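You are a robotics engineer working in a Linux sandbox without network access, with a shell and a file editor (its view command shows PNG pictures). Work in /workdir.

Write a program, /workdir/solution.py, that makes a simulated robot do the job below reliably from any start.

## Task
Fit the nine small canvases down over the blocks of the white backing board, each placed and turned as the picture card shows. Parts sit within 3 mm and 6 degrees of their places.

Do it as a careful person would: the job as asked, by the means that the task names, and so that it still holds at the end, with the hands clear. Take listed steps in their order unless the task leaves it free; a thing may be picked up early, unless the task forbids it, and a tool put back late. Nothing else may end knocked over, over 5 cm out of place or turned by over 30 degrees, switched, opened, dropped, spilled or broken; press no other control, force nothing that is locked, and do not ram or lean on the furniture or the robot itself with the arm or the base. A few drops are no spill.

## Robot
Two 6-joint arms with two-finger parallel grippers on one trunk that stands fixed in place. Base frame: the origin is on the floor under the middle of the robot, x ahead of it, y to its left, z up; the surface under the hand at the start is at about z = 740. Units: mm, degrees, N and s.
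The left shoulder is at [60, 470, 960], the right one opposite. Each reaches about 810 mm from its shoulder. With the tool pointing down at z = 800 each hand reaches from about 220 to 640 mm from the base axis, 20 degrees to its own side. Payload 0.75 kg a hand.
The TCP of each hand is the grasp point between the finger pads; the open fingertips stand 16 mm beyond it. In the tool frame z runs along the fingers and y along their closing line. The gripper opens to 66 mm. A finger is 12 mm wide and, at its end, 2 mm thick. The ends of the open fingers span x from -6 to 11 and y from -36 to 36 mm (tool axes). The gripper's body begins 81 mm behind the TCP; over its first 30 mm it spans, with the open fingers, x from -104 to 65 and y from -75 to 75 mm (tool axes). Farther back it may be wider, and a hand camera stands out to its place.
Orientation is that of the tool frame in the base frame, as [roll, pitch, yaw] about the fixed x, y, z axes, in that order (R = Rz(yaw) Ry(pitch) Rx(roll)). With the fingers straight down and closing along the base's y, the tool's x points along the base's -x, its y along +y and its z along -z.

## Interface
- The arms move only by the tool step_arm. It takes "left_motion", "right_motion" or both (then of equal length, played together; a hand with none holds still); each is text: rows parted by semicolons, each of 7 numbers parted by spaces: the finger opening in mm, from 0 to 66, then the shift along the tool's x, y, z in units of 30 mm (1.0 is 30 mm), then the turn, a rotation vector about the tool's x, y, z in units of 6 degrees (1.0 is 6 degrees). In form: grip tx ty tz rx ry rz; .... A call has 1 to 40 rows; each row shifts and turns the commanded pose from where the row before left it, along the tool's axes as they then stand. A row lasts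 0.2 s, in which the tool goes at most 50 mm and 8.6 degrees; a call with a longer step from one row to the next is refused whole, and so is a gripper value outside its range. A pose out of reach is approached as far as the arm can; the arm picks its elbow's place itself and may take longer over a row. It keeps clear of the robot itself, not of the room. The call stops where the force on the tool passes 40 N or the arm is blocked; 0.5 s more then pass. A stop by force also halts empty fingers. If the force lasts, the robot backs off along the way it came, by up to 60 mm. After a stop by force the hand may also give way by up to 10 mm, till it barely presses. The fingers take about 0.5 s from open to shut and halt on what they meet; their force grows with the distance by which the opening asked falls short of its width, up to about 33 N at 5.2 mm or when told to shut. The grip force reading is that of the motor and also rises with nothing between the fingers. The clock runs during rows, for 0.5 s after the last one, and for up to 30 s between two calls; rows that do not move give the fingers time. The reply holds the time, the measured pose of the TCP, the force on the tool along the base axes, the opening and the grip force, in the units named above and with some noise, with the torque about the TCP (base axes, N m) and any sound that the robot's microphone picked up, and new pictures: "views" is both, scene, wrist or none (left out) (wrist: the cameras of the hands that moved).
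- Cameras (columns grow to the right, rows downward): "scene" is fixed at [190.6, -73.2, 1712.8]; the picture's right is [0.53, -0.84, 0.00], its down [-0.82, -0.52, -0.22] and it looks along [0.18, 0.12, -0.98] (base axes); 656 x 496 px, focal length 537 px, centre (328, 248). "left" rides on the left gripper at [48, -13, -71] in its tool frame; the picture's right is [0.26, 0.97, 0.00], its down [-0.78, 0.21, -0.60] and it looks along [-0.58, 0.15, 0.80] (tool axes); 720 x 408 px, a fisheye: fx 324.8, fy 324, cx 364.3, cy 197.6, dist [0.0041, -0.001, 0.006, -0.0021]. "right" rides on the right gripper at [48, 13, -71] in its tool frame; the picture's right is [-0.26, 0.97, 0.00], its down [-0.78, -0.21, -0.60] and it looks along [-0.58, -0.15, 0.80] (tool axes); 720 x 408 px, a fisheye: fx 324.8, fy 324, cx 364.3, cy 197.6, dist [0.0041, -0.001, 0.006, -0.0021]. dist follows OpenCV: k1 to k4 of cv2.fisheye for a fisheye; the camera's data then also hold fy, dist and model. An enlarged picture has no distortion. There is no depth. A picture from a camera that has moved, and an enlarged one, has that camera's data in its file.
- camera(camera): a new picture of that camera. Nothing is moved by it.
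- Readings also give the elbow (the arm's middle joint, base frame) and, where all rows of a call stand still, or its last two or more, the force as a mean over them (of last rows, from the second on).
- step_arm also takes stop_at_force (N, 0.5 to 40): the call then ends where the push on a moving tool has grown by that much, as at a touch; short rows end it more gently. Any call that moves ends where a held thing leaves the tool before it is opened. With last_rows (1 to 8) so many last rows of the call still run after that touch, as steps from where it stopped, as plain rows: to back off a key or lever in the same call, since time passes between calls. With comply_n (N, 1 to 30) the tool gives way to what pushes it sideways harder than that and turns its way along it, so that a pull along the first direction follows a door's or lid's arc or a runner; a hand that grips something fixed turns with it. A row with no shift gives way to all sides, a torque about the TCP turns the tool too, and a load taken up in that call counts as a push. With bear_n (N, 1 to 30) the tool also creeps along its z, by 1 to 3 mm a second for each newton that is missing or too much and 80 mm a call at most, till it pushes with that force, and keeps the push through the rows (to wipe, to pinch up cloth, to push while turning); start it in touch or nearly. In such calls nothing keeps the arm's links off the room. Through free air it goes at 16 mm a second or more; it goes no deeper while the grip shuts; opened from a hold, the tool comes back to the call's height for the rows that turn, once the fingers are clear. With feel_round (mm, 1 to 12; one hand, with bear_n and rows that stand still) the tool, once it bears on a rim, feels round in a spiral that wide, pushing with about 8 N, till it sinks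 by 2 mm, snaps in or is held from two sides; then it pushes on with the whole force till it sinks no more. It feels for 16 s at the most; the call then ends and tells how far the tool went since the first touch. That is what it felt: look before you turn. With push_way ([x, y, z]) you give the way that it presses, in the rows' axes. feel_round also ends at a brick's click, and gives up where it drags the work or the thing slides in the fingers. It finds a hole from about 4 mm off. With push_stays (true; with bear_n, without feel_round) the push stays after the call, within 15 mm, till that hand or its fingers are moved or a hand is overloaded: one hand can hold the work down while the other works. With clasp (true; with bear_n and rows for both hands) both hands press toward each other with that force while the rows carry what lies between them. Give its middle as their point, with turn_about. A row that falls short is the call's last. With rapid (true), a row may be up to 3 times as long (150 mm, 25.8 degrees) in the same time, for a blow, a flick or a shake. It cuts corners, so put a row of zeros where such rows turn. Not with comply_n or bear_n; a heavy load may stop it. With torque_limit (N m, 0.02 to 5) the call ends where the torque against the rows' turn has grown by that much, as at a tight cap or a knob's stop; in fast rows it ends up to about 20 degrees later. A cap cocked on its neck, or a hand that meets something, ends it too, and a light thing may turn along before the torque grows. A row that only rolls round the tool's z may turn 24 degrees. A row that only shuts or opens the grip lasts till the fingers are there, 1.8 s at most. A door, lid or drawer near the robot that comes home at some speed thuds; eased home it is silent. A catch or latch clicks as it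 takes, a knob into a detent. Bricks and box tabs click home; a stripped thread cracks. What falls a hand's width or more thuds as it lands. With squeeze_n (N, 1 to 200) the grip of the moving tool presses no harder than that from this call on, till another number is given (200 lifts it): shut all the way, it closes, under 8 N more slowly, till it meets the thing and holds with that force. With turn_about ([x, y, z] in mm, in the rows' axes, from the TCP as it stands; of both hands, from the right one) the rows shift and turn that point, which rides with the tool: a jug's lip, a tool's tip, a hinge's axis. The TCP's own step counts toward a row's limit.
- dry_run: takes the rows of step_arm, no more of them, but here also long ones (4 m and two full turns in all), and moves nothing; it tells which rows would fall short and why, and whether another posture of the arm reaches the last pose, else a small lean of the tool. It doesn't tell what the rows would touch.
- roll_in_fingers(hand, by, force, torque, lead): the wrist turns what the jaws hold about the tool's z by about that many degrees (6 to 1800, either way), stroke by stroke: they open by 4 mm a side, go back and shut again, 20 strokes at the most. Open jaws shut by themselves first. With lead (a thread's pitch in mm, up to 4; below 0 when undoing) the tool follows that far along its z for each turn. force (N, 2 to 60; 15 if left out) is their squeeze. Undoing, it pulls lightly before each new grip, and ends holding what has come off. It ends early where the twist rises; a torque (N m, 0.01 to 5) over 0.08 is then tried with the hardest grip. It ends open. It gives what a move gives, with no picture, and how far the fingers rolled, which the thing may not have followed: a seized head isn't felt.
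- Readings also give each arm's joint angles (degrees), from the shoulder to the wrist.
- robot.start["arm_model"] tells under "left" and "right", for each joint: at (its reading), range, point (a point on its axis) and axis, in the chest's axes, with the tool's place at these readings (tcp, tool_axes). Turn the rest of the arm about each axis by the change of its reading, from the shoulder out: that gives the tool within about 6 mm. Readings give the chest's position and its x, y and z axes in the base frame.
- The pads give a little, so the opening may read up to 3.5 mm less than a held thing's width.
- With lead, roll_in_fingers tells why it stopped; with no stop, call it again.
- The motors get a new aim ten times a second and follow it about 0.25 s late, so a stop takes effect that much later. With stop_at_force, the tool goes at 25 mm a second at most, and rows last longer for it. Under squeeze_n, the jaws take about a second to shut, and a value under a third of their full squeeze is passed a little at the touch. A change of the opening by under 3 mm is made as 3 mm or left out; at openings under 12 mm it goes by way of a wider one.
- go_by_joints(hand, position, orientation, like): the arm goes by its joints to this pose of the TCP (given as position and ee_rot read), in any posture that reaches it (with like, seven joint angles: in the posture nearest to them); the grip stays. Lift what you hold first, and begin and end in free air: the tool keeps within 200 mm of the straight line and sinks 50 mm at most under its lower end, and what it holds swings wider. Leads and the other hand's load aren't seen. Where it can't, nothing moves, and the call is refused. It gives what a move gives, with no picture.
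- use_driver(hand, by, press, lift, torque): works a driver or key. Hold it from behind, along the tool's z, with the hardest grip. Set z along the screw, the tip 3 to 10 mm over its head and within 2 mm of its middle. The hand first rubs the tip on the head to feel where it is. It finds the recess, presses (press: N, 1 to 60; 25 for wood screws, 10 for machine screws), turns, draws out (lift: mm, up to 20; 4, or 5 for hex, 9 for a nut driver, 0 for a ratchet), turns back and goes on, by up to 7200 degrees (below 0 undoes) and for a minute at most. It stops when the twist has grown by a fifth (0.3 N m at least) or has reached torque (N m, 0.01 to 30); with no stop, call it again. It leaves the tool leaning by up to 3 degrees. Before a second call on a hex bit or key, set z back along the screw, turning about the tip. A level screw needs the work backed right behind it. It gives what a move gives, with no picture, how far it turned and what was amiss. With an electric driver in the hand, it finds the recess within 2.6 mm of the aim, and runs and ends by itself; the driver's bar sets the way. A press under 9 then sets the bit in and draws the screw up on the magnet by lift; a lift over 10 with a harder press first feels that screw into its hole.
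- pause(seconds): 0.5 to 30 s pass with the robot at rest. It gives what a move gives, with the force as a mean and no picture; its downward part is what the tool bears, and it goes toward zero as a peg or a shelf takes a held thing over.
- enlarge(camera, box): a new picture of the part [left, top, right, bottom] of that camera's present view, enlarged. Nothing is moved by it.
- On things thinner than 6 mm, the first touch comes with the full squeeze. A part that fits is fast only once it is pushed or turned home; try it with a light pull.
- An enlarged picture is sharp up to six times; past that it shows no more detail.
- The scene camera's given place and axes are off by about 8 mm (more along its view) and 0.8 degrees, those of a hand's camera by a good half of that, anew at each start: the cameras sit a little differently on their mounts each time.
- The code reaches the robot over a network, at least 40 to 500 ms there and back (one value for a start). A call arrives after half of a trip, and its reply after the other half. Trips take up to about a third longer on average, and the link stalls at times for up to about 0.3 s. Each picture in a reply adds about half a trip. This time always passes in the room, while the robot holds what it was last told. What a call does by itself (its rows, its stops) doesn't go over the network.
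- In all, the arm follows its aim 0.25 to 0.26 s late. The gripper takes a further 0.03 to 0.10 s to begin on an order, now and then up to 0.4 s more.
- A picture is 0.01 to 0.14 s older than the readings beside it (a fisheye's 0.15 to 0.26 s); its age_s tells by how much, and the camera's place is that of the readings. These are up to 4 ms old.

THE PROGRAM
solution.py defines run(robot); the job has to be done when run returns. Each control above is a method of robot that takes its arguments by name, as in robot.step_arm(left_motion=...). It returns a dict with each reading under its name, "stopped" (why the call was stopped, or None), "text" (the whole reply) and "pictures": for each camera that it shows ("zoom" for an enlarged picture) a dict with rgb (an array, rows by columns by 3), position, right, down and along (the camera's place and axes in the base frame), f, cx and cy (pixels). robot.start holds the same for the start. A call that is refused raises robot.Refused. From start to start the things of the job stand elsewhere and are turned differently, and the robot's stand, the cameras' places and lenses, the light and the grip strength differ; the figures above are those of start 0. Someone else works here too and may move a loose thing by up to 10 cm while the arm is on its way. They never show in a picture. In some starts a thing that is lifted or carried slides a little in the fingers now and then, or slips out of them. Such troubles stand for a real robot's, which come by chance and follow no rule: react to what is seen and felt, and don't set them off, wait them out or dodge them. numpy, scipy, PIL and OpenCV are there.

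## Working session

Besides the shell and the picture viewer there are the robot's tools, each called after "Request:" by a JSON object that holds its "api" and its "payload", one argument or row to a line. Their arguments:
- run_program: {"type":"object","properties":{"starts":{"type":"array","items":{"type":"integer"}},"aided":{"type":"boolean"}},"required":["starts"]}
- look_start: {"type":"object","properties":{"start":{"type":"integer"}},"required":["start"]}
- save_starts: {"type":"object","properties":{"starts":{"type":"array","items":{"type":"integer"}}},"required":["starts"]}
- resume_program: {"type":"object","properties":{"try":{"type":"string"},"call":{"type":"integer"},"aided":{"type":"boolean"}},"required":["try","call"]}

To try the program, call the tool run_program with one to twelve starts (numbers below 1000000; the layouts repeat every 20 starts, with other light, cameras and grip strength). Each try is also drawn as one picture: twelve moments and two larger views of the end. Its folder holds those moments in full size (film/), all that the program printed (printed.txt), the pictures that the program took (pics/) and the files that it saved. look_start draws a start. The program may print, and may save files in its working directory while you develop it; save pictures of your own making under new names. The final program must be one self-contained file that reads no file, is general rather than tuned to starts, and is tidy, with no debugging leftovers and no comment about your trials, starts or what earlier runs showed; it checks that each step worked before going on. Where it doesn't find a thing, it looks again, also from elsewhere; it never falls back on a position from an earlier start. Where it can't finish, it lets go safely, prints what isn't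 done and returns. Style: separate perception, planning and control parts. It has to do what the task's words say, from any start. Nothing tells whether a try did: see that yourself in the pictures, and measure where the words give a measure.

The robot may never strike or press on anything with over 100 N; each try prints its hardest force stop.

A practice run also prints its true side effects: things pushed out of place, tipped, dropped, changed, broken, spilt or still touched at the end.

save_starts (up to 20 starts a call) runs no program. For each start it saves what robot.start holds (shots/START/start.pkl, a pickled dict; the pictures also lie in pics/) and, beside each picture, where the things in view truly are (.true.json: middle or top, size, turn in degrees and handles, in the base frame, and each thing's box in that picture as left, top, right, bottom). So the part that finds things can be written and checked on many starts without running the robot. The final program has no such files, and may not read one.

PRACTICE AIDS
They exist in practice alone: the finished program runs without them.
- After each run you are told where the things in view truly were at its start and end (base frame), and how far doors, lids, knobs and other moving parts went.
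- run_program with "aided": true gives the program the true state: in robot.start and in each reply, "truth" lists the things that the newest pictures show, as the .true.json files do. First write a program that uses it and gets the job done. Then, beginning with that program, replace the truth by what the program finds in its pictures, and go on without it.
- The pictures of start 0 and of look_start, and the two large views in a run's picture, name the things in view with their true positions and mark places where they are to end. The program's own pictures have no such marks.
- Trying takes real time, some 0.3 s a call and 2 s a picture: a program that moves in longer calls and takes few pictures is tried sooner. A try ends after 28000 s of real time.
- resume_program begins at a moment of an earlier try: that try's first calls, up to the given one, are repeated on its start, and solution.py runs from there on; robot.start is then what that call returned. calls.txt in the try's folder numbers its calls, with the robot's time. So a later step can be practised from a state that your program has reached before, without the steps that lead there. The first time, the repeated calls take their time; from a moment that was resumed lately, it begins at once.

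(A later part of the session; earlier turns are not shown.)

```bash
cd /workdir && wc -l src/*.py && cat src/a_head.py src/b_see.py
```

```text
  120 src/a_head.py
  458 src/b_see.py
  142 src/c_model.py
  305 src/d_plan.py
  139 src/e_control.py
  411 src/f_job.py
 1575 total
"""Fits nine small canvases over the blocks of a backing board, as a picture card shows.

Parts: geometry, perception, arm model, planning, control, and the job itself.
Poses are 4x4 matrices, lengths are in mm. The world frame lies in the middle of the
backing board's white face, with x away from the robot and z up. A canvas's frame lies in the
middle of its painted face, with x toward the top of the picture.
"""
import itertools
from collections import Counter
from dataclasses import dataclass

import cv2
import numpy as np
from numpy.linalg import inv, norm

# The things of the job.
TABLE_IN_BASE = 740.0
TABLE_Z, MAT_Z = -21.0, -9.0
MAT_HALF = np.array([160.0, 300.0])
BOARD_HALF, PITCH, RING_AT = 108.0, 68.0, 118.0
BLOCK_HALF, BLOCK_HEIGHT, BLOCK_BEVEL = 16.5, 11.0, 2.1
CANVAS_HALF, CANVAS_HEIGHT = 25.0, 18.0
CARD_SCALE = 1.14                   # of the printed picture, against the canvases
CELLS = list(itertools.product((1, 0, -1), repeat=2))
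SQUARE = np.array([[1, 1], [-1, 1], [-1, -1], [1, -1]], float)

# The gripper.
FINGERTIP = np.array([2.5, 0.0, 16.0])
WIDE_OPEN, RELEASE, SQUEEZE = 66.0, 60.0, 41.0


class Trouble(Exception):
    """A step did not work; the job looks again and goes on."""


# ------------------------------------------------------------------------ geometry

def frame(position=(0, 0, 0), rotation=None):
    pose = np.eye(4)
    pose[:3, 3] = position
    if rotation is not None:
        pose[:3, :3] = rotation
    return pose


def twist(step):
    """The pose for a shift and a rotation vector (radians)."""
    return frame(step[:3], cv2.Rodrigues(np.array(step[3:], float))[0])


def untwist(pose):
    m = pose[:3, :3]
    half_sine = np.array([m[2, 1] - m[1, 2], m[0, 2] - m[2, 0], m[1, 0] - m[0, 1]]) / 2
    angle = np.arctan2(norm(half_sine), (np.trace(m) - 1) / 2)
    return np.r_[pose[:3, 3], half_sine * angle / max(norm(half_sine), 1e-12)]


def turn(axis, degrees):
    return twist(np.r_[0, 0, 0, np.radians(degrees) * np.eye(3)["xyz".index(axis)]])


def shift(x=0.0, y=0.0, z=0.0):
    return frame((x, y, z))


def apply(pose, points):
    return np.asarray(points, float) @ pose[:3, :3].T + pose[:3, 3]


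def unit(vectors):
    return vectors / np.maximum(norm(vectors, axis=-1, keepdims=True), 1e-12)


def squared_up(matrix):
    u, _, vt = np.linalg.svd(matrix)
    return u @ vt


def difference(a, b):
    """Distance (mm) and angle (degrees) between two poses."""
    step = untwist(inv(a) @ b)
    return norm(step[:3]), np.degrees(norm(step[3:]))


def slope(pose):
    """Angle of a pose's z axis from straight up, in degrees."""
    return np.degrees(np.arccos(np.clip(pose[2, 2], -1, 1)))


def plane_grid(xs, ys, z=0.0):
    x, y = np.meshgrid(xs, ys, indexing="ij")
    return np.stack([x, y, np.full_like(x, z)], -1)


def box_outline(low, high, count=4):
    """Points along the twelve edges of a box."""
    steps = np.array(list(itertools.product(range(count), repeat=3)))
    on_edge = np.isin(steps, (0, count - 1)).sum(1) >= 2
    return np.add(low, steps[on_edge] / (count - 1) * np.subtract(high, low))


def finger_outline(opening, side):
    """Points along the edges of one tapering finger, in the tool frame."""
    heights = np.array([16, 11, 6, 0, -10, -22, -34, -45, -62, -81], float)
    knots = [-81, -62, -45, 16]
    profile = [np.interp(heights, knots, values) for values in
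               ([-24, -30, -24, -4], [25, 29, 32, 9], [6, 6, 5, 0], [25, 27, 25, 2.5])]
    return np.array([[x, side * (opening / 2 + y), z] for z, x0, x1, y0, y1 in zip(heights, *profile)
                     for x in (x0, (x0 + x1) / 2, x1) for y in (y0, y1)])


def seat(cell):
    """The pose of a canvas that is fitted over the block of this cell."""
    return shift(cell[0] * PITCH, cell[1] * PITCH, CANVAS_HEIGHT)


CANVAS_BOX = [-CANVAS_HALF, -CANVAS_HALF, -CANVAS_HEIGHT], [CANVAS_HALF, CANVAS_HALF, 0]
CANVAS_OUTLINE = box_outline(*CANVAS_BOX, 7)
CANVAS_MOUTH = np.array([0, 0, -CANVAS_HEIGHT])
FINGERS_DOWN = turn("y", 180)


# ---------------------------------------------------------------------- perception

def blur(image, sigma):
    return cv2.GaussianBlur(image, (0, 0), sigma)


def blur_inside(image, weight, sigma):
    """Blurs a colour image without letting in what the weight leaves out."""
    return blur(image * weight[..., None], sigma) / (blur(weight, sigma)[..., None] + 1e-4)


def camera_pose(picture):
    axes = np.stack([picture["right"], picture["down"], picture["along"]], 1)
    return frame(picture["position"], squared_up(axes))


class View:
    """A picture, its lens, the camera's pose in the world, and the parts that the hand hides."""

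    def __init__(self, picture, pose):
        self.rgb = np.asarray(picture["rgb"], np.float32)
        self.pose = pose
        self.focal = np.array([picture["f"], picture.get("fy", picture["f"])], float)
        self.centre = np.array([picture["cx"], picture["cy"]], float)
        self.fisheye = np.array(picture["dist"], float) if picture.get("model") == "fisheye" else None
        self.size = np.array(self.rgb.shape[1::-1])
        self.open = np.ones(self.rgb.shape[:2], np.float32)
        if self.fisheye is not None:
            self.open[norm(plane_grid(np.arange(self.size[1]), np.arange(self.size[0]))[..., 1::-1]
                           - self.centre, axis=-1) > 1.07 * self.focal[0]] = 0

    def pixels(self, local):
        """Where points of the camera's own frame appear."""
        if self.fisheye is None:
            scale = 1 / np.maximum(local[..., 2], 1e-3)
        else:
            radius = np.hypot(local[..., 0], local[..., 1]) + 1e-9
            angle = np.arctan2(radius, local[..., 2])
            scale = angle * np.polyval(np.r_[self.fisheye[::-1], 1], angle ** 2) / radius
        return np.clip(local[..., :2] * scale[..., None] * self.focal + self.centre, -2e4, 2e4)

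    def project(self, points):
        return self.pixels(apply(inv(self.pose), points))

    def straighten(self, pixels):
        """Pixels as points on the plane one unit before the camera."""
        flat = (np.asarray(pixels, float) - self.centre) / self.focal
        if self.fisheye is None:
            return flat
        return cv2.fisheye.undistortPoints(flat[None], np.eye(3), self.fisheye)[0]

    def sample(self, image, pixels):
        return cv2.remap(image, pixels.astype(np.float32), None, cv2.INTER_LINEAR)

    def patch(self, pose, grid):
        """The colours at a grid of points given in some frame, and which of them can be seen."""
        pixels = self.pixels(apply(inv(self.pose) @ pose, grid))
        return self.sample(self.rgb, pixels), self.sample(self.open, pixels) > 0.99

    def without(self, bodies, margin):
        """The open part of the picture, less the outlines of convex bodies."""
        covered = np.zeros(self.open.shape, np.uint8)
        for points in bodies:
            local = apply(inv(self.pose), points)
            local = local[local[:, 2] > -0.3 * norm(local, axis=1)]
            if len(local) > 2:
                hull = cv2.convexHull(np.round(self.pixels(local)).astype(np.int32))
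                cv2.fillConvexPoly(covered, hull, 1)
        return self.open * (1 - cv2.dilate(covered, np.ones((2 * margin + 1,) * 2, np.uint8)))

    def box_round(self, points):
        pixels = self.project(points)
        low, high = np.maximum(pixels.min(0), 0), np.minimum(pixels.max(0), self.size)
        return [int(v) for v in (*low, *high)] if min(high - low) > 20 else None


def is_white(rgb):
    return (rgb.min(-1) > 0.76 * rgb.max(-1)) & (rgb.min(-1) > 55)


def is_wood(rgb):
    return (rgb[..., 0] > 1.28 * rgb[..., 2]) & (rgb[..., 0] > 45)


def is_mat(rgb):
    return (rgb[..., 2] > 1.12 * rgb[..., 0]) & (rgb[..., 2] > 55)


def is_paint(rgb):
    return rgb.min(-1) < 235


def border_points(corners, spacing):
    """Points and directions along edges; seen from the camera, white lies to their right."""
    points, directions = [], []
    for start, end in corners:
        count = int(norm(end - start) / spacing)
        for k in range(1, count):
            points.append(start + (end - start) * k / count)
            directions.append(unit(end - start))
    return np.reshape(points, (-1, 3)), np.reshape(directions, (-1, 3))


def ring_edges(corners):
    return list(zip(corners, np.roll(corners, -1, 0)))


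def block_silhouette(cell, eye):
    """The edges of a bevelled block that stand against the board."""
    levels = ((BLOCK_HALF, 0), (BLOCK_HALF, BLOCK_HEIGHT - BLOCK_BEVEL), (BLOCK_HALF - BLOCK_BEVEL, BLOCK_HEIGHT))
    corners = np.array([[*(half * c + PITCH * np.array(cell)), z] for half, z in levels for c in SQUARE])
    faces = [[8, 9, 10, 11]] + [[k + i, k + (i + 1) % 4, k + 4 + (i + 1) % 4, k + 4 + i]
                                for k in (0, 4) for i in range(4)]
    edges = set()
    for face in faces:
        a, b, c = corners[face[:3]]
        if np.cross(b - a, c - b) @ (eye - a) > 0:
            edges.update(zip(face, face[1:] + face[:1]))
    return [(corners[i], corners[j]) for i, j in sorted(edges) if (j, i) not in edges]


def find_edges(view, usable, pose, points, directions, inside_test, reach):
    """Searches across each expected edge for the step up to white."""
    to_camera = inv(pose)
    at = view.pixels(apply(to_camera, points))
    along = unit(view.pixels(apply(to_camera, points + 0.1 * directions)) - at)
    across = along[:, ::-1] * [-1, 1]
    steps = np.arange(-reach - 3, reach + 3.01, 0.5)
    lines = at[:, None] + across[:, None] * steps[:, None]
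    colours = sum(view.sample(view.rgb, lines + k * along[:, None]) for k in (-1, 0, 1)) / 3
    colours = cv2.GaussianBlur(colours, (7, 1), 1.4)
    seen = view.sample(usable, lines) > 0.99
    level = colours.min(-1)
    rise = level[:, 7:-5] - level[:, 5:-7]
    plausible = (is_white(colours[:, 12:]) & inside_test(colours[:, :-12]) & seen[:, 12:] & seen[:, :-12]
                 & (level[:, 12:] > 1.12 * level[:, :-12]))
    best = (rise * plausible).argmax(1).clip(1, rise.shape[1] - 2)
    rows = np.arange(len(points))
    before, peak, after = (rise[rows, best + k] for k in (-1, 0, 1))
    found = plausible[rows, best] & (peak >= before) & (peak >= after) & (peak > 5)
    offset = steps[6:-6][best] + 0.25 * (before - after) / np.minimum(before - 2 * peak + after, -1e-6)
    return points[found], (at + across * offset[:, None])[found], across[found]


@dataclass
class EdgeFit:
    pose: np.ndarray            # of the camera, in the frame of the edges
    information: np.ndarray     # about a twist of that pose
    matched: np.ndarray         # the points whose edge was found where the pose puts it


def fit_edges(view, usable, guess, spread, edge_sets, reaches):
    """Moves the camera from a guess (give or take the spread) till known edges meet the picture's."""
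    pose, prior = guess, inv(spread)
    nudges = np.diag([1e-2] * 3 + [1e-4] * 3)
    for reach in reaches:
        found = [find_edges(view, usable, pose, *edges, reach) for edges in edge_sets(pose[:3, 3]) if len(edges[0])]
        points, pixels, across = (np.concatenate(part) for part in zip(*found))
        if len(points) < 25:
            return None

        def misses(camera):
            return ((view.pixels(apply(inv(camera), points)) - pixels) * across).sum(1)

        for _ in range(5):
            miss = misses(pose)
            jacobian = np.stack([(misses(pose @ twist(n)) - miss) / n.sum() for n in nudges], 1)
            weight = 1 / (1 + (miss / max(0.5, 1.5 * np.median(abs(miss)))) ** 2)
            information = jacobian.T @ (jacobian * weight[:, None])
            pull = jacobian.T @ (weight * miss) + prior @ untwist(inv(guess) @ pose)
            pose = pose @ twist(-np.linalg.solve(information + prior, pull))
    return EdgeFit(pose, information, points[abs(misses(pose)) < 1.0])


def pose_spread(mm, degrees):
    return np.diag([mm ** 2] * 3 + [np.radians(degrees) ** 2] * 3)


def fit_board(view, canvases, spread, reaches):
    """The camera's pose from the edges of the bare blocks and of the board."""
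    usable = view.without([apply(pose, CANVAS_OUTLINE) for pose in canvases], 3)
    rim = border_points(ring_edges(np.c_[SQUARE[::-1] * (BOARD_HALF - 0.25), np.zeros(4)]), 4.0)

    def edge_sets(eye):
        blocks = border_points([edge for cell in CELLS for edge in block_silhouette(cell, eye)], 2.5)
        return (*blocks, is_wood), (*rim, is_mat)

    return fit_edges(view, usable, view.pose, spread, edge_sets, reaches)


def spans_board(fit):
    """Whether a fit has blocks in every row and column, so that it cannot be off by one."""
    if fit is None or len(fit.matched) < 100:
        return False
    edge_points = (abs(fit.matched[:, None, :2] - PITCH * np.array(CELLS)).max(-1) < BLOCK_HALF + 1).sum(0)
    blocks = edge_points.reshape(3, 3) >= 12
    return blocks.any(0).all() and blocks.any(1).all()


def find_board(view, centre, radius, turns):
    """Looks for nine blocks on white near a place; gives the board's pose in the view's world, or None."""
    step, half = 3.0, 120.0
    offsets = np.arange(-half, half + 1, step)
    place = abs(plane_grid(offsets, offsets)[..., :2])
    on_board = place.max(-1) < BOARD_HALF
    on_block = (abs(place - PITCH * np.round(place / PITCH).clip(0, 1)).max(-1) < BLOCK_HALF + 1) & on_board
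    want_wood = np.float32(on_block / on_block.sum() - ~on_block / (~on_block).sum())
    want_white = np.float32((on_board & ~on_block) / (on_board & ~on_block).sum()
                            - 0.3 * ~on_board / (~on_board).sum() - 0.7 * on_block / on_block.sum())
    span = np.arange(-radius - half, radius + half + 1, step)
    best_score, best = 0.5, None
    for angle in turns:
        pose = centre @ turn("z", angle)
        colours, seen = view.patch(pose, plane_grid(span, span, BLOCK_HEIGHT / 2))
        score = (cv2.matchTemplate(np.float32(is_wood(colours) & seen), want_wood, cv2.TM_CCORR)
                 + cv2.matchTemplate(np.float32(is_white(colours) & seen), want_white, cv2.TM_CCORR))
        i, j = np.unravel_index(score.argmax(), score.shape)
        if score[i, j] > best_score:
            best_score, best = score[i, j], pose @ shift(i * step - radius, j * step - radius)
    return best


def ring_evidence(view):
    """For each side of the board, by quarter turns from the world's x: how much it seems to bear the brass ring."""
    grid = plane_grid(np.arange(RING_AT - 3, RING_AT + 20), np.arange(-18.0, 19), -4.0)
    radius = norm(grid[..., :2] - [RING_AT, 0], axis=-1)
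    evidence = []
    for side in range(4):
        colours, seen = view.patch(turn("z", 90 * side), grid)
        brass = seen & is_wood(colours)
        evidence.append(brass[abs(radius - 9) < 1.6].mean() - brass[abs(radius - 16.5) < 2].mean())
    return np.array(evidence)


def painted_squares(view):
    """Middles and areas of the squarish patches of colour that stand on white."""
    level = blur(view.rgb, 0.8).min(-1)
    paint = np.uint8(level < 0.78 * view.open * cv2.dilate(blur(level, 1.5), np.ones((41, 41), np.uint8)))
    paint = cv2.morphologyEx(paint, cv2.MORPH_CLOSE, np.ones((3, 3), np.uint8))
    paint = cv2.morphologyEx(paint, cv2.MORPH_OPEN, np.ones((3, 3), np.uint8))
    paint = cv2.morphologyEx(paint, cv2.MORPH_CLOSE, np.ones((5, 5), np.uint8))
    contours, links = cv2.findContours(paint, cv2.RETR_CCOMP, cv2.CHAIN_APPROX_SIMPLE)
    squares = []
    for contour, link in zip(contours, links[0] if contours else []):
        hull = cv2.convexHull(contour)
        moments, sides = cv2.moments(hull), cv2.minAreaRect(hull)[1]
        area = moments["m00"]
        if link[3] < 0 and 250 < area < 15000 and area > 0.65 * np.prod(sides) and max(sides) < 2.2 * min(sides):
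            squares.append((moments["m10"] / area, moments["m01"] / area, area))
    return np.reshape(squares, (-1, 3))


def find_card(view):
    """The pose of the card's picture (x up the picture, z out of it), or None."""
    squares = painted_squares(view)
    if len(squares) < 7:
        return None
    flat = view.straighten(squares[:, :2])
    layout = np.array(CELLS, float)
    best_miss, best = 0.08, None
    for corner in range(len(squares)):
        alike = np.flatnonzero(abs(np.log(squares[:, 2] / squares[corner, 2])) < 0.9)
        near = alike[np.argsort(norm(flat[alike] - flat[corner], axis=1))[1:4]]
        for (up, left), way in itertools.product(itertools.permutations(near, 2), (1, -1)):
            axes = way * (flat[[up, left]] - flat[corner])
            if np.linalg.det(axes) > -0.6 * np.prod(norm(axes, axis=1)):
                continue
            gaps = norm((flat[corner] + (layout + way) @ axes)[:, None] - flat[alike], axis=2)
            hit = gaps.min(1) < 0.45 * norm(axes, axis=1).min()
            table = hit.reshape(3, 3)
            if min(*table.sum(0), *table.sum(1)) < 2 or hit.sum() < 7:
                continue
            points = np.c_[layout[hit] * PITCH * CARD_SCALE, np.zeros(hit.sum())]
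            seen_at = flat[alike[gaps.argmin(1)[hit]]]
            _, rotation, position = cv2.solvePnP(points, seen_at, np.eye(3), None, flags=cv2.SOLVEPNP_SQPNP)
            local = twist(np.r_[position.ravel(), rotation.ravel()])
            fitted = apply(local, points)
            miss = abs(fitted[:, :2] / fitted[:, 2:] - seen_at).max() / norm(axes, axis=1).min()
            pose = view.pose @ local
            if miss < best_miss and pose[2, 0] > 0.5 and abs(pose[2, 1]) < 0.25:
                best_miss, best = miss, pose
    return best


def fit_card(view, card):
    """Sharpens the card's pose on the edges of its nine squares; None unless all are in full view."""
    middles = np.array(CELLS) * PITCH * CARD_SCALE
    edges = border_points([edge for middle in middles for edge in
                           ring_edges(np.c_[middle + SQUARE * CANVAS_HALF * CARD_SCALE, np.zeros(4)])], 3.0)
    scale = view.focal[0] / norm(card[:3, 3] - view.pose[:3, 3])
    fit = fit_edges(view, view.open, inv(card) @ view.pose, pose_spread(100, 15),
                    lambda eye: [(*edges, is_paint)], [round(max(mm * scale, 2)) for mm in (7, 4, 2, 1)])
    if fit is None:
        return None
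    per_square = (abs(fit.matched[:, None, :2] - middles).max(-1) < PITCH * CARD_SCALE / 2).sum(0)
    return view.pose @ inv(fit.pose) if per_square.min() > 0.55 * len(edges[0]) / 9 else None


class Painting:
    """One canvas's face as the card shows it, and the means to find it in a picture."""

    STEP = 0.75
    OFFSETS = np.arange(-31, 32) * STEP
    GRID = plane_grid(OFFSETS, OFFSETS)
    COARSE = 2.0
    COARSEST_PIXEL = 2.5

    def __init__(self, view, card, cell):
        place = card @ shift(*(np.array(cell) * PITCH * CARD_SCALE))
        fine = np.arange(-99, 100) * self.STEP / 3
        sharp, seen = view.patch(place, plane_grid(fine, fine) * CARD_SCALE)
        paper = view.patch(place, plane_grid(np.array([-0.47, 0.47]) * PITCH, fine) * CARD_SCALE)[0]
        self.whole = seen.all()
        self.sharp = sharp * (230 / np.median(paper, axis=(0, 1)))
        self.face = blur(self.sharp, 1.3)[6:-6:3, 6:-6:3]
        self.coarse = cv2.resize(self.sharp[3:-3, 3:-3], (24, 24), interpolation=cv2.INTER_AREA)

    def look(self, view, pose, least_share=0.45):
        """The face at this pose, its visible part, and the picture's blur on it; None if it shows poorly."""
        eye = apply(inv(pose), view.pose[:3, 3])
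        pixel = norm(eye) ** 2 / max(eye[2], 1e-3) / view.focal[0]
        if pixel > self.COARSEST_PIXEL:
            return None
        colours, seen = view.patch(pose, self.GRID)
        return (colours, np.float32(seen), 0.55 * pixel / self.STEP) if seen.mean() >= least_share else None

    def patterns(self, sight, sigma, widest):
        """What is left of the seen and the known face without noise and lighting."""
        colours, weight, softness = sight
        sigma = max(sigma, softness)
        levels = (np.sqrt(blur_inside(colours, weight, sigma) + 4),
                  np.sqrt(blur_inside(self.face, weight, np.hypot(sigma, softness)) + 4))
        return [(level - blur_inside(level, weight, max(widest, 2 * sigma))) * weight[..., None] for level in levels]

    def match(self, view, pose):
        """How well the fine pattern at this pose agrees with the card's, up to 1; 0 for other colours."""
        sight = self.look(view, pose)
        if sight is None:
            return 0.0
        hues = [blur_inside(hue_map(face), sight[1], 3) * sight[1][..., None] for face in (sight[0], self.face)]
        evened = [p / np.sqrt(blur((p ** 2).mean(-1), 5) + 0.01)[..., None] for p in self.patterns(sight, 0.8, 0)]
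        return likeness(*evened) if likeness(*hues) > 0.85 else 0.0

    def fit(self, view, guess, spread, sigmas=(4, 2, 0.8)):
        """Moves the canvas from a guess till its face meets the picture; gives the pose and the match."""
        pose, prior = guess, inv(spread)
        points = self.GRID.reshape(-1, 3)
        for sigma in sigmas:
            for _ in range(8):
                sight = self.look(view, pose)
                if sight is None:
                    return guess, 0.0
                found, wanted = self.patterns(sight, sigma, max(3 * sigma, 4))
                found *= norm(wanted) / (norm(found) + 1e-6)
                slopes = np.stack(np.gradient((found + wanted) / 2, self.STEP, axis=(0, 1)), -1).reshape(-1, 3, 2)
                rays = points - apply(inv(pose), view.pose[:3, 3])
                by_shift = np.dstack([slopes, -(slopes @ (rays[:, :2] / rays[:, 2:])[..., None])])
                jacobian = np.dstack([by_shift, np.cross(points[:, None], by_shift)]).reshape(-1, 6)
                miss = (found - wanted).reshape(-1, 3)
                size = (miss ** 2).mean(1)
                inner = cv2.erode(sight[1], np.ones((3, 3), np.uint8)).ravel()
                noise = max((size * inner).sum() / (inner.sum() + 1), 1e-3)
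                trust = np.repeat(inner / (1 + size / (3 * noise)), 3) / (40 * max(sigma, 1.5) ** 2 * noise)
                pull = jacobian.T @ (trust * miss.ravel()) + prior @ untwist(inv(guess) @ pose)
                step = -np.linalg.solve(jacobian.T @ (jacobian * trust[:, None]) + prior, pull)
                pose = pose @ twist(step)
                if norm(step * [1, 1, 0.5, 15, 15, 25]) < 0.04 * sigma:
                    break
        return pose, self.match(view, pose)

    def guesses(self, view, place, radius, leans):
        """Likely poses near a place, over all turns and the given leans, the best first."""
        count = round(radius / self.COARSE)
        offsets = (np.arange(2 * (24 + 2 * count)) - (23.5 + 2 * count)) * self.COARSE / 2
        grid, wanted = plane_grid(offsets, offsets), blur(self.coarse, 0.8)
        scored = []
        for lean, angle in itertools.product(leans, range(0, 360, 12)):
            pose = shift(*place) @ lean @ turn("z", angle)
            colours = cv2.resize(view.patch(pose, grid)[0], None, fx=0.5, fy=0.5, interpolation=cv2.INTER_AREA)
            score = cv2.matchTemplate(blur(colours, 0.6), wanted, cv2.TM_CCOEFF_NORMED)
            i, j = np.unravel_index(score.argmax(), score.shape)
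            scored.append((score[i, j], pose @ shift((i - count) * self.COARSE, (j - count) * self.COARSE)))
        chosen = []
        for _, pose in sorted(scored, key=lambda item: -item[0]):
            if len(chosen) < 4 and all(difference(pose, other)[1] > 20 for other in chosen):
                chosen.append(pose)
        return chosen

    def search(self, view, place, radius):
        """The pose of the canvas near a place, however it is turned or leans, and the agreement."""
        leaning = [turn("z", a) @ turn("y", 22) for a in range(0, 360, 60)]
        best = None, 0.0
        for leans in ([np.eye(4)], leaning):
            for guess in self.guesses(view, place, radius, leans):
                best = max(best, self.fit(view, guess, pose_spread(6, 12)), key=lambda item: item[1])
                if best[1] > SURE_MATCH:
                    return best
        return best

    def likely_places(self, hues, step):
        """Rows and columns of a map of hues where this canvas's colours lie, the best first."""
        size = round(2 * CANVAS_HALF / step) | 1
        own = cv2.resize(hue_map(self.sharp), (size, size), interpolation=cv2.INTER_AREA)
        disc = np.float32(norm(plane_grid(*[np.arange(size) - size // 2] * 2), axis=-1) <= size // 2)[..., None]
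        energy = cv2.matchTemplate((hues ** 2).sum(-1), disc, cv2.TM_CCORR)
        cost = np.inf
        for angle in range(0, 360, 30):
            turned = disc * cv2.warpAffine(own, cv2.getRotationMatrix2D((size // 2,) * 2, angle, 1), (size, size))
            agreement = cv2.matchTemplate(hues, turned, cv2.TM_CCORR)
            cost = np.minimum(cost, 1 - 2 * agreement / (energy + (turned ** 2).sum()))
        peaks = np.argwhere((cost == cv2.erode(cost, np.ones((size, size), np.uint8))) & (cost < 0.45))
        return peaks[np.argsort(cost[tuple(peaks.T)])[:3]] + size // 2


SURE_MATCH, FAIR_MATCH = 0.8, 0.7


def likeness(a, b):
    return float((a * b).sum() / (norm(a) * norm(b) + 1e-9))


def hue_map(rgb):
    """The colours without their brightness; grey and black give zero."""
    mean = rgb.mean(-1, keepdims=True)
    return np.float32((rgb - mean) / (mean + 25))


def find_canvases(view, paintings):
    """The poses of those canvases that the picture shows anywhere round the board."""
    if not paintings:
        return {}
    step = 4.0
    xs, ys = np.arange(-260, 261, step), np.arange(-460, 461, step)
    top = MAT_Z + CANVAS_HEIGHT
    colours, seen = view.patch(np.eye(4), plane_grid(xs, ys, top))
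    white = seen & is_white(colours) & (colours.max(-1) < 250)
    if white.sum() > 200:
        cast = np.median(colours[white], axis=0)
        colours = colours * (cast.mean() / cast)
    hues = hue_map(colours) * seen[..., None]
    found = {}
    for cell, painting in paintings.items():
        best = FAIR_MATCH
        for i, j in painting.likely_places(hues, step):
            if painting.look(view, shift(xs[i], ys[j], top)) is None:
                continue
            pose, match = painting.search(view, (xs[i], ys[j], top), 18)
            if match > best and could_rest(pose):
                best, found[cell] = match, pose
            if best > SURE_MATCH:
                break
    return found


def could_rest(pose):
    return slope(pose) < 45 and TABLE_Z < pose[2, 3] < 4 * CANVAS_HEIGHT
```

```bash
cd /workdir && cat src/c_model.py src/d_plan.py
```

```text
# ----------------------------------------------------------------------- arm model

def rotations(axis, angles):
    """Rotation matrices about y or z, for an array of angles in degrees."""
    cos, sin = np.cos(np.radians(angles)), np.sin(np.radians(angles))
    i, j = (2, 0) if axis == "y" else (0, 1)
    matrices = np.zeros(np.shape(angles) + (3, 3)) + np.eye(3)
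    matrices[..., i, i], matrices[..., i, j], matrices[..., j, i], matrices[..., j, j] = cos, -sin, sin, cos
    return matrices


class Kinematics:
    """An arm's angles: azimuth, upper arm from the vertical, elbow, forearm roll, wrist bend, spin."""

    LEAST_BEND = 16.0

    def __init__(self, start, hand):
        model, moving = start["arm_model"][hand], [0, 1, 3, 4, 5, 6]
        chest = frame(start["chest position"], squared_up(np.transpose(start["chest axes"])))
        self.shoulder, elbow, wrist = apply(chest, np.array(model["point"])[[1, 3, 5]])
        tool = chest @ frame(model["tcp"], squared_up(np.transpose(model["tool_axes"])))
        self.upper_arm, self.forearm = norm(elbow - self.shoulder), norm(wrist - elbow)
        self.hand = norm(tool[:3, 3] - wrist)
        angles = self.angles(tool)
        own_axes = [untwist(self.pose(angles + nudge) @ inv(tool))[3:] for nudge in np.eye(6) * 5]
        signs = np.sign((own_axes * (np.array(model["axis"])[moving] @ chest[:3, :3].T)).sum(1))
        room = np.array(model["range"])[moving] - np.array(model["at"])[moving, None]
        self.low, self.high = np.sort(angles[:, None] + signs[:, None] * room, axis=1).T
        self.low[2] = max(self.low[2], self.LEAST_BEND)
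        self.low[4] = self.LEAST_BEND

    def pose(self, angles):
        upper = rotations("z", angles[0]) @ rotations("y", angles[1])
        fore = upper @ rotations("y", angles[2])
        tool = fore @ rotations("z", angles[3]) @ rotations("y", angles[4]) @ rotations("z", angles[5])
        return frame(self.shoulder + self.upper_arm * upper[:, 2] + self.forearm * fore[:, 2]
                     + self.hand * tool[:, 2], tool)

    def angles(self, poses):
        """For one tool pose or an array of them; out of reach, the elbow is straight."""
        x, y, z = np.moveaxis(poses[..., :3, 3] - self.hand * poses[..., :3, 2] - self.shoulder, -1, 0)
        a, b = self.upper_arm, self.forearm
        bend = np.arccos(np.clip((x * x + y * y + z * z - a * a - b * b) / (2 * a * b), -1, 1))
        lift = np.arctan2(np.hypot(x, y), z) - np.arctan2(b * np.sin(bend), a + b * np.cos(bend))
        azimuth, lift, bend = np.degrees([np.arctan2(y, x), lift, bend])
        m = np.swapaxes(rotations("z", azimuth) @ rotations("y", lift + bend), -1, -2) @ poses[..., :3, :3]
        wrist = np.degrees([np.arctan2(m[..., 1, 2], m[..., 0, 2]), np.arccos(np.clip(m[..., 2, 2], -1, 1)),
                            np.arctan2(m[..., 2, 1], -m[..., 2, 0])])
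        return np.stack([azimuth, lift, bend, *wrist], -1)

    def room(self, angles):
        """Degrees left to the nearer end of each joint."""
        return np.minimum(angles - self.low, self.high - angles)

    def levers(self, angles):
        """The reach of the hand's weight about the shoulder and the elbow, as shares of the longest."""
        upper, fore = np.sin(np.radians([angles[..., 1], angles[..., 1] + angles[..., 2]]))
        return (upper + fore) / 2, fore


class Calibration:
    """Where a hand and its camera truly are for the angles that the motors read.

    A Kalman filter over the base's pose in the world, the joints' offsets, their sag and
    the camera's mount, fed by the camera poses that sightings of the board give.
    """

    BASE, OFFSETS, SAG, MOUNT = slice(0, 6), slice(6, 12), slice(12, 14), slice(14, 20)
    SPREAD = np.r_[20, 20, 6, np.radians([0.1, 0.1, 1.5]), 1.2, 0.7, 0.7, 3.5, 2.5, 2.5, 0.4, 0.4,
                   4.5, 4.5, 4.5, np.radians([0.4, 0.4, 0.4])]
    DRIFT = np.r_[0.3, 0.3, 0.15, np.radians([0, 0, 0.03]), np.zeros(14)]
    JITTER = pose_spread(0.2, 0.07)
    SETTLED_AFTER = 10

    def __init__(self, kinematics, mount, base):
        self.kinematics, self.nominal_mount, self.nominal_base = kinematics, mount, base
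        self.state, self.covariance = np.zeros(20), np.diag(self.SPREAD ** 2)
        self.sightings = []

    def base(self, state):
        return twist(state[self.BASE]) @ self.nominal_base

    def errors(self, angles, state):
        errors = np.zeros_like(angles) + state[self.OFFSETS]
        errors[..., 1:3] += state[self.SAG] * np.stack(self.kinematics.levers(angles), -1)
        return errors

    def tool(self, angles, state=None):
        state = self.state if state is None else state
        return self.base(state) @ self.kinematics.pose(angles + self.errors(angles, state))

    def mount(self, state=None):
        return self.nominal_mount @ twist((self.state if state is None else state)[self.MOUNT])

    def camera(self, angles, state=None):
        return self.tool(angles, state) @ self.mount(state)

    def angles(self, tools):
        """What the motors must read for the tool to be at these poses of the world."""
        true = self.kinematics.angles(inv(self.base(self.state)) @ tools)
        return true - self.errors(true - self.state[self.OFFSETS], self.state)

    def jacobian(self, angles, state):
        back = inv(self.camera(angles, state))
        return np.stack([untwist(back @ self.camera(angles, state + nudge)) / nudge.sum()
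                         for nudge in np.diag(self.SPREAD * 1e-3)], 1)

    def camera_spread(self, angles):
        jacobian = self.jacobian(angles, self.state)
        return jacobian @ (self.covariance + np.diag(self.DRIFT ** 2)) @ jacobian.T + self.JITTER

    def allow_for_nudge(self):
        """Whatever touches the board may shift it a little between its corner stops."""
        self.covariance = self.covariance + np.diag((3 * self.DRIFT) ** 2)

    def learn(self, angles, fit):
        """Takes in a sighting. While there are few, all are taken in anew round the best state so far."""
        self.sightings.append((angles, fit))
        if len(self.sightings) > self.SETTLED_AFTER:
            self.update(angles, fit, self.state, self.DRIFT)
            return
        for _ in range(2):
            about, self.state, self.covariance = self.state, np.zeros(20), np.diag(self.SPREAD ** 2)
            for sighting in self.sightings:
                self.update(*sighting, about, 0 * self.DRIFT)

    def update(self, angles, fit, about, drift):
        covariance = self.covariance + np.diag(drift ** 2)
        jacobian = self.jacobian(angles, about)
        surprise = untwist(inv(self.camera(angles, about)) @ fit.pose) - jacobian @ (self.state - about)
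        noise = self.JITTER + inv(fit.information / 4 + inv(pose_spread(300, 90)))
        gain = covariance @ jacobian.T @ inv(jacobian @ covariance @ jacobian.T + noise)
        self.state = self.state + gain @ surprise
        covariance = covariance - gain @ jacobian @ covariance
        self.covariance = (covariance + covariance.T) / 2


def read_pose(reply, hand):
    roll, pitch, yaw = reply[hand + "_ee_rot"]
    return shift(*reply[hand + "_position"]) @ turn("z", yaw) @ turn("y", pitch) @ turn("x", roll)


# ------------------------------------------------------------------------ planning

BODY = np.vstack([box_outline(low, high) for low, high in (
    ([-35, -80, -116], [35, 80, -76]), ([30, -38, -116], [70, 38, -66]),
    ([-96, -26, -150], [-35, 26, -89]), ([-108, -26, -150], [-96, 26, -99]), ([-40, -40, -240], [40, 40, -116]))])
TRUNK_FRONT = 168.0         # in the base frame
CRUISE_Z = 35.0             # of the lowest point of a hand and its load on the way
APPROACH = 40.0             # from a grasp back to where the hand takes its look


def hand_outline(opening):
    return np.vstack([finger_outline(opening, 1), finger_outline(opening, -1), BODY])


class Boxes:
    """Solid boxes, each given as a pose and its lowest and highest corner in that frame."""

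    def __init__(self, boxes):
        self.into = np.array([inv(pose @ shift(*np.add(low, high) / 2)) for pose, low, high in boxes])
        self.half = np.array([np.subtract(high, low) / 2 for _, low, high in boxes])

    def distance(self, points):
        """From the nearest of the points to the nearest box; below zero inside one."""
        beyond = abs(self.into[:, :3, :3] @ points.T + self.into[:, :3, 3:]) - self.half[..., None]
        return float((norm(np.maximum(beyond, 0), axis=1) + np.minimum(beyond.max(1), 0)).min())


class Table:
    """What is known of the things on the table, in the world frame."""

    GROUND = [(np.eye(4), [-900, -900, -200], [900, 900, TABLE_Z]), (np.eye(4), [*-MAT_HALF, -50], [*MAT_HALF, MAT_Z])]
    OTHER_THINGS = Boxes([(turn("z", angle), [-500, MAT_HALF[1] + beyond, -50], [500, 900, height])
                          for angle in (0, 180) for beyond, height in ((20, 15), (60, 55), (125, 125))])

    def __init__(self, base):
        self.base = base
        self.card = None
        self.canvases = {}
        self.set_ring(0)

    def set_ring(self, side):
        """The ring marks the top of the picture."""
        self.ring = turn("z", 90 * side)
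        self.seats = {cell: self.ring @ seat(cell) for cell in CELLS}

    def standing(self, *but):
        """Everything that rises above the mat, but for the canvases of the given cells."""
        boxes = [(np.eye(4), [-BOARD_HALF, -BOARD_HALF, -50], [BOARD_HALF, BOARD_HALF, 0]),
                 (self.ring, [BOARD_HALF, -12, -50], [BOARD_HALF + 22, 12, -2]),
                 (self.base, [-200, -600, 0], [TRUNK_FRONT, 600, 1300])]
        boxes += [(shift(*corner * (BOARD_HALF - 9)), [-19, -19, -50], [19, 19, -2]) for corner in SQUARE]
        boxes += [(pose, [-BLOCK_HALF, -BLOCK_HALF, -50], [BLOCK_HALF, BLOCK_HALF, BLOCK_HEIGHT - CANVAS_HEIGHT])
                  for pose in self.seats.values()]
        boxes += [(pose, *CANVAS_BOX) for cell, pose in self.canvases.items() if cell not in but]
        if self.card is None:
            return boxes + [(shift(MAT_HALF[0] + 10), [0, -500, -50], [400, 500, 260])]
        return boxes + [(self.card, [-250, -175, -250], [130, 255, 0])]

    def obstacles(self, *but):
        return Boxes(self.GROUND + self.standing(*but))

    def is_fitted(self, cell):
        if cell not in self.canvases:
            return False
        off = untwist(inv(self.seats[cell]) @ self.canvases[cell])
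        return norm(off[:2]) < 2.5 and abs(off[2] - 0.5) < 2.2 and np.degrees(norm(off[3:])) < 4.5

    def is_free(self, cell):
        """Whether no other canvas lies on this cell's seat."""
        others = [(pose, *CANVAS_BOX) for other, pose in self.canvases.items() if other != cell]
        column = np.vstack([apply(shift(z=z) @ self.seats[cell], CANVAS_OUTLINE) for z in (0, CANVAS_HEIGHT)])
        return not others or Boxes(others).distance(column) > 2

    def is_in_the_way(self, cell):
        """Whether a loose canvas lies on the board or on another canvas."""
        return self.canvases[cell][2, 3] > MAT_Z + CANVAS_HEIGHT + 6


def grasp_choices():
    """Tool poses in a canvas's frame that pinch two of its sides, and how awkward each is."""
    grasps, costs = [], []
    leans = (-24, -16, -8, 0, 8, 16, 24, 32, 38, 43, 47)
    for side, lean, along, shallow in itertools.product((0, 90, 180, 270), leans, (0, -15, 15), (0, 1)):
        depth = 13 - 6.5 * abs(np.sin(np.radians(lean))) - 4 * shallow
        if depth > 6.5:
            grasps.append(turn("z", side) @ shift(along, 0, -depth) @ FINGERS_DOWN @ turn("y", lean)
                          @ shift(*-FINGERTIP))
            costs.append((lean / (22 if lean > 0 else 16)) ** 2 + 0.8 * (along != 0) + 3.0 * shallow)
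    return np.array(grasps), np.array(costs)


def resting_places():
    """Poses on the mat where a canvas can wait to be taken anew."""
    places = [(14 - MAT_HALF[0], y) for y in range(-120, 121, 30)]
    places += itertools.product((-140, -105, -70, -35, 0, 40, 80), (-220, -185, -150, 150, 185, 220))
    return np.array([shift(x, y, MAT_Z + CANVAS_HEIGHT) @ turn("z", angle)
                     for x, y in places for angle in range(0, 360, 15)])


def strain(arm, tools):
    """A cost for joints near their ends; infinite out of reach."""
    least, easy = np.array([5, 2.4, 2, 8, 2, 6]), np.array([5, 4, 8, 10, 10, 10])
    spare = (arm.kinematics.room(arm.calibration.angles(tools)) - least) / easy
    return np.where(spare.min(-1) < 0, np.inf, 1.5 * (np.maximum(1 - spare, 0) ** 2).sum(-1))


def cheapest(costs, extra, tries=200):
    """The index with the least cost, and that cost; extra(index) is a share that is slow to work out."""
    best, least = None, np.inf
    for index in np.argsort(costs)[:tries]:
        if costs[index] >= least:
            break
        total = costs[index] + extra(index)
        if total < least:
            best, least = index, total
    return best, least


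@dataclass
class Hold:
    arm: "Arm"
    cell: tuple
    grasp: np.ndarray       # the tool's pose in the canvas's frame


class Planner:
    """Chooses which hand takes which canvas how, and whether it must be set down on the way."""

    GRASPS, GRASP_COSTS = grasp_choices()
    RESTS = resting_places()
    OUTLINES = {opening: hand_outline(opening) for opening in (WIDE_OPEN, RELEASE)}

    def __init__(self, arms, table):
        self.arms, self.table = arms, table
        self.failures = []

    def choices(self, cell):
        """Every way to hold a canvas, with its cost; ways that have failed cost more."""
        holds = [Hold(arm, cell, grasp) for arm in self.arms for grasp in self.GRASPS]
        costs = np.tile(self.GRASP_COSTS, len(self.arms))
        for failed in self.failures:
            costs = costs + [2.0 * (hold.arm is failed.arm and cell == failed.cell
                                    and difference(hold.grasp, failed.grasp)[1] < 12) for hold in holds]
        return holds, costs

    def strains(self, holds, poses):
        """The strain of each hold on a canvas at one pose, or at each of several."""
        costs = np.empty(poses.shape[:-2] + (len(holds),))
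        stops = poses, poses @ shift(z=APPROACH), shift(z=APPROACH) @ poses
        for arm in self.arms:
            own = [k for k, hold in enumerate(holds) if hold.arm is arm]
            if own:
                grasps = np.array([holds[k].grasp for k in own])
                costs[..., own] = np.max([strain(arm, stop[..., None, :, :] @ grasps) for stop in stops], 0)
        return costs

    def crowding(self, hold, pose, opening, obstacles):
        """A cost for coming near other things on the way to and from a hold; infinite if it would touch."""
        outline = apply(pose @ hold.grasp, self.OUTLINES[opening])
        ways = np.array([np.zeros(3), 12 * pose[:3, 2], APPROACH * pose[:3, 2], [0, 0, 15]])
        gap = obstacles.distance((outline + ways[:, None]).reshape(-1, 3))
        if gap < 1.0:
            return np.inf
        return 0.5 * max(4 - gap, 0) ** 2 + 0.5 * max(5 - Table.OTHER_THINGS.distance(outline), 0)

    def cost(self, hold, pose, opening):
        return self.strains([hold], pose)[0] + self.crowding(hold, pose, opening, self.table.obstacles(hold.cell))

    def all_costs(self, holds, costs, pose, opening):
        obstacles = self.table.obstacles(holds[0].cell)
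        costs = costs + self.strains(holds, pose)
        return np.array([cost + self.crowding(hold, pose, opening, obstacles) if cost < np.inf else cost
                         for hold, cost in zip(holds, costs)])

    def destination(self, holds, costs):
        """The best of these holds and where it is to take the canvas: its seat, or else a resting place."""
        cell = holds[0].cell
        direct = self.all_costs(holds, costs, self.table.seats[cell], RELEASE)
        if not self.table.is_free(cell):
            direct[:] = np.inf
        if direct.min() < 9:
            return holds[direct.argmin()], self.table.seats[cell]
        next_holds, next_costs = self.choices(cell)
        next_costs = self.all_costs(next_holds, next_costs, self.table.seats[cell], RELEASE)
        (holds, costs), (next_holds, next_costs), best_direct = (
            possible(holds, costs), possible(next_holds, next_costs), holds[direct.argmin()])
        if not holds or not next_holds:
            return (best_direct, self.table.seats[cell]) if direct.min() < np.inf else None
        putting = costs + self.strains(holds, self.RESTS)
        taking = next_costs + self.strains(next_holds, self.RESTS)
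        second_rest = 30 + norm(self.RESTS[:, :2, 3] + [MAT_HALF[0], 0], axis=1) / 20
        obstacles, standing = self.table.obstacles(cell), Boxes(self.table.standing(cell))
        chosen = {}
        bounds = putting.min(1) + np.minimum(taking.min(1), second_rest)

        def rest_crowding(index):
            rest = self.RESTS[index]
            gap = standing.distance(apply(rest, CANVAS_OUTLINE))
            if gap < 6:
                return np.inf
            chosen[index], put = cheapest(
                putting[index], lambda k: self.crowding(holds[k], rest, RELEASE, obstacles), 12)
            take = cheapest(taking[index], lambda k: self.crowding(next_holds[k], rest, WIDE_OPEN, obstacles), 12)[1]
            return put + min(take, second_rest[index]) - bounds[index] + 0.15 * max(14 - gap, 0)

        index, least = cheapest(bounds, rest_crowding, len(bounds))
        if direct.min() < least + 5:
            return best_direct, self.table.seats[cell]
        return None if index is None else (holds[chosen[index]], self.RESTS[index])

    def seat_cost(self, cell, obstacles):
        """The cost of the easiest way to reach a seat."""
        holds, costs = self.choices(cell)
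        seat_pose = self.table.seats[cell]
        return cheapest(costs + self.strains(holds, seat_pose),
                        lambda k: self.crowding(holds[k], seat_pose, RELEASE, obstacles))[1]

    def next_move(self, cells):
        """A hold on one of these canvases and its destination.

        Those that lie in the way or have seats that are hard to reach come first; those that
        have given trouble, or would leave no room to fit another, come last.
        """
        table = self.table
        unfitted = [cell for cell in CELLS if not table.is_fitted(cell)]
        hardness = {cell: self.seat_cost(cell, table.obstacles(*unfitted)) for cell in unfitted}
        tight = [cell for cell in unfitted if 2 < hardness[cell] < np.inf]

        def rank(cell):
            beside = Boxes(table.GROUND + table.standing(*unfitted) + [(table.seats[cell], *CANVAS_BOX)])
            shuts_out = any(self.seat_cost(other, beside) == np.inf for other in tight if other != cell)
            failures = sum(failed.cell == cell for failed in self.failures)
            return shuts_out, not table.is_free(cell), failures / 2 - hardness[cell] - 3 * table.is_in_the_way(cell)

        for cell in sorted(cells, key=rank):
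            holds, costs = self.choices(cell)
            move = self.destination(holds, self.all_costs(holds, costs, table.canvases[cell], WIDE_OPEN))
            if move:
                return move
        return None


def possible(holds, costs):
    return [hold for hold, cost in zip(holds, costs) if cost < np.inf], costs[costs < np.inf]


def sweep(calibration, start, goal, stride):
    """Tool poses that take the fingertips along a straight line, easing in and out."""
    ends = calibration.angles(np.array([start, goal]))
    tips = np.array([apply(start, FINGERTIP), apply(goal, FINGERTIP)])
    turning = sum(difference(calibration.tool(a), calibration.tool(b))[1]
                  for a, b in itertools.pairwise(np.linspace(*ends, 7)))
    count = int(max(norm(tips[1] - tips[0]) / stride, turning / 7.6) + 2.3)
    speeds = np.minimum(np.minimum(np.arange(count), np.arange(count)[::-1]) / 2.5 + 0.3, 1)
    shares = np.cumsum(speeds) / speeds.sum()
    poses = [calibration.tool(ends[0] + share * (ends[1] - ends[0])) for share in shares]
    return [shift(*tips[0] + share * (tips[1] - tips[0]) - apply(pose, FINGERTIP)) @ pose
            for share, pose in zip(shares, poses)]


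def route(arm, goal, outline, obstacles):
    """Tool poses that go straight up, across at a clear height, and down to the goal."""
    def gap(pose):
        return obstacles.distance(apply(pose, outline))

    start, best, best_score = arm.tool, None, -np.inf
    for back, higher in itertools.product((0, 60, 120, -60), (0, 30, 80)):
        first, last = (shift(z=max(CRUISE_Z + higher - apply(pose, outline)[:, 2].min(), 0)) @ pose
                       for pose in (start, goal))
        stops = [start, first, shift(-back) @ first, shift(-back) @ last, last, goal]
        legs = [sweep(arm.calibration, a, b, 36) if a is not b and difference(a, b)[0] > 0.01 else []
                for a, b in zip(stops, stops[1:])]
        poses = sum(legs, []) or [goal]
        angles = arm.calibration.angles(np.array(poses))
        if arm.kinematics.room(angles).min() < -0.5 or abs(np.diff(angles, axis=0)).max(initial=0) > 40:
            continue
        score = min(map(gap, sum(legs[1:4], [first]))) - min(10, gap(first) - 1, gap(last) - 1)
        if score >= 0:
            return poses
        if score > best_score:
            best, best_score = poses, score
    if best_score < -6:
        raise Trouble(f"no clear way for the {arm.hand} hand")
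    return best


def viewpoint(arm, obstacles, place, distance, tilt, spin=0.0, through=FINGERTIP):
    """A tool pose whose camera sees a place past a point of the tool, from the arm's side; None if there is none.

    The line of sight leans from the vertical by the tilt, or by more where the reach needs it.
    """
    eye = arm.calibration.mount()[:3, 3]
    sight = unit(np.subtract(through, eye))
    across = unit(np.cross(sight, [1, 0, 0]))
    aim = inv(frame(eye + distance * sight, np.stack([np.cross(across, sight), across, sight], 1)))
    away = np.subtract(place, arm.shoulder)
    heading = np.degrees(np.arctan2(away[1], away[0]))
    for more, aside in itertools.product((0, 8, 16, 24, 32, -8), (0, 30, -30)):
        tool = shift(*place) @ turn("z", heading + aside) @ turn("y", -tilt - more) @ turn("z", spin) @ FINGERS_DOWN @ aim
        outline = apply(tool, Planner.OUTLINES[WIDE_OPEN])
        if strain(arm, tool) < 1 and min(obstacles.distance(outline), Table.OTHER_THINGS.distance(outline)) > 25:
            return tool
    return None
```

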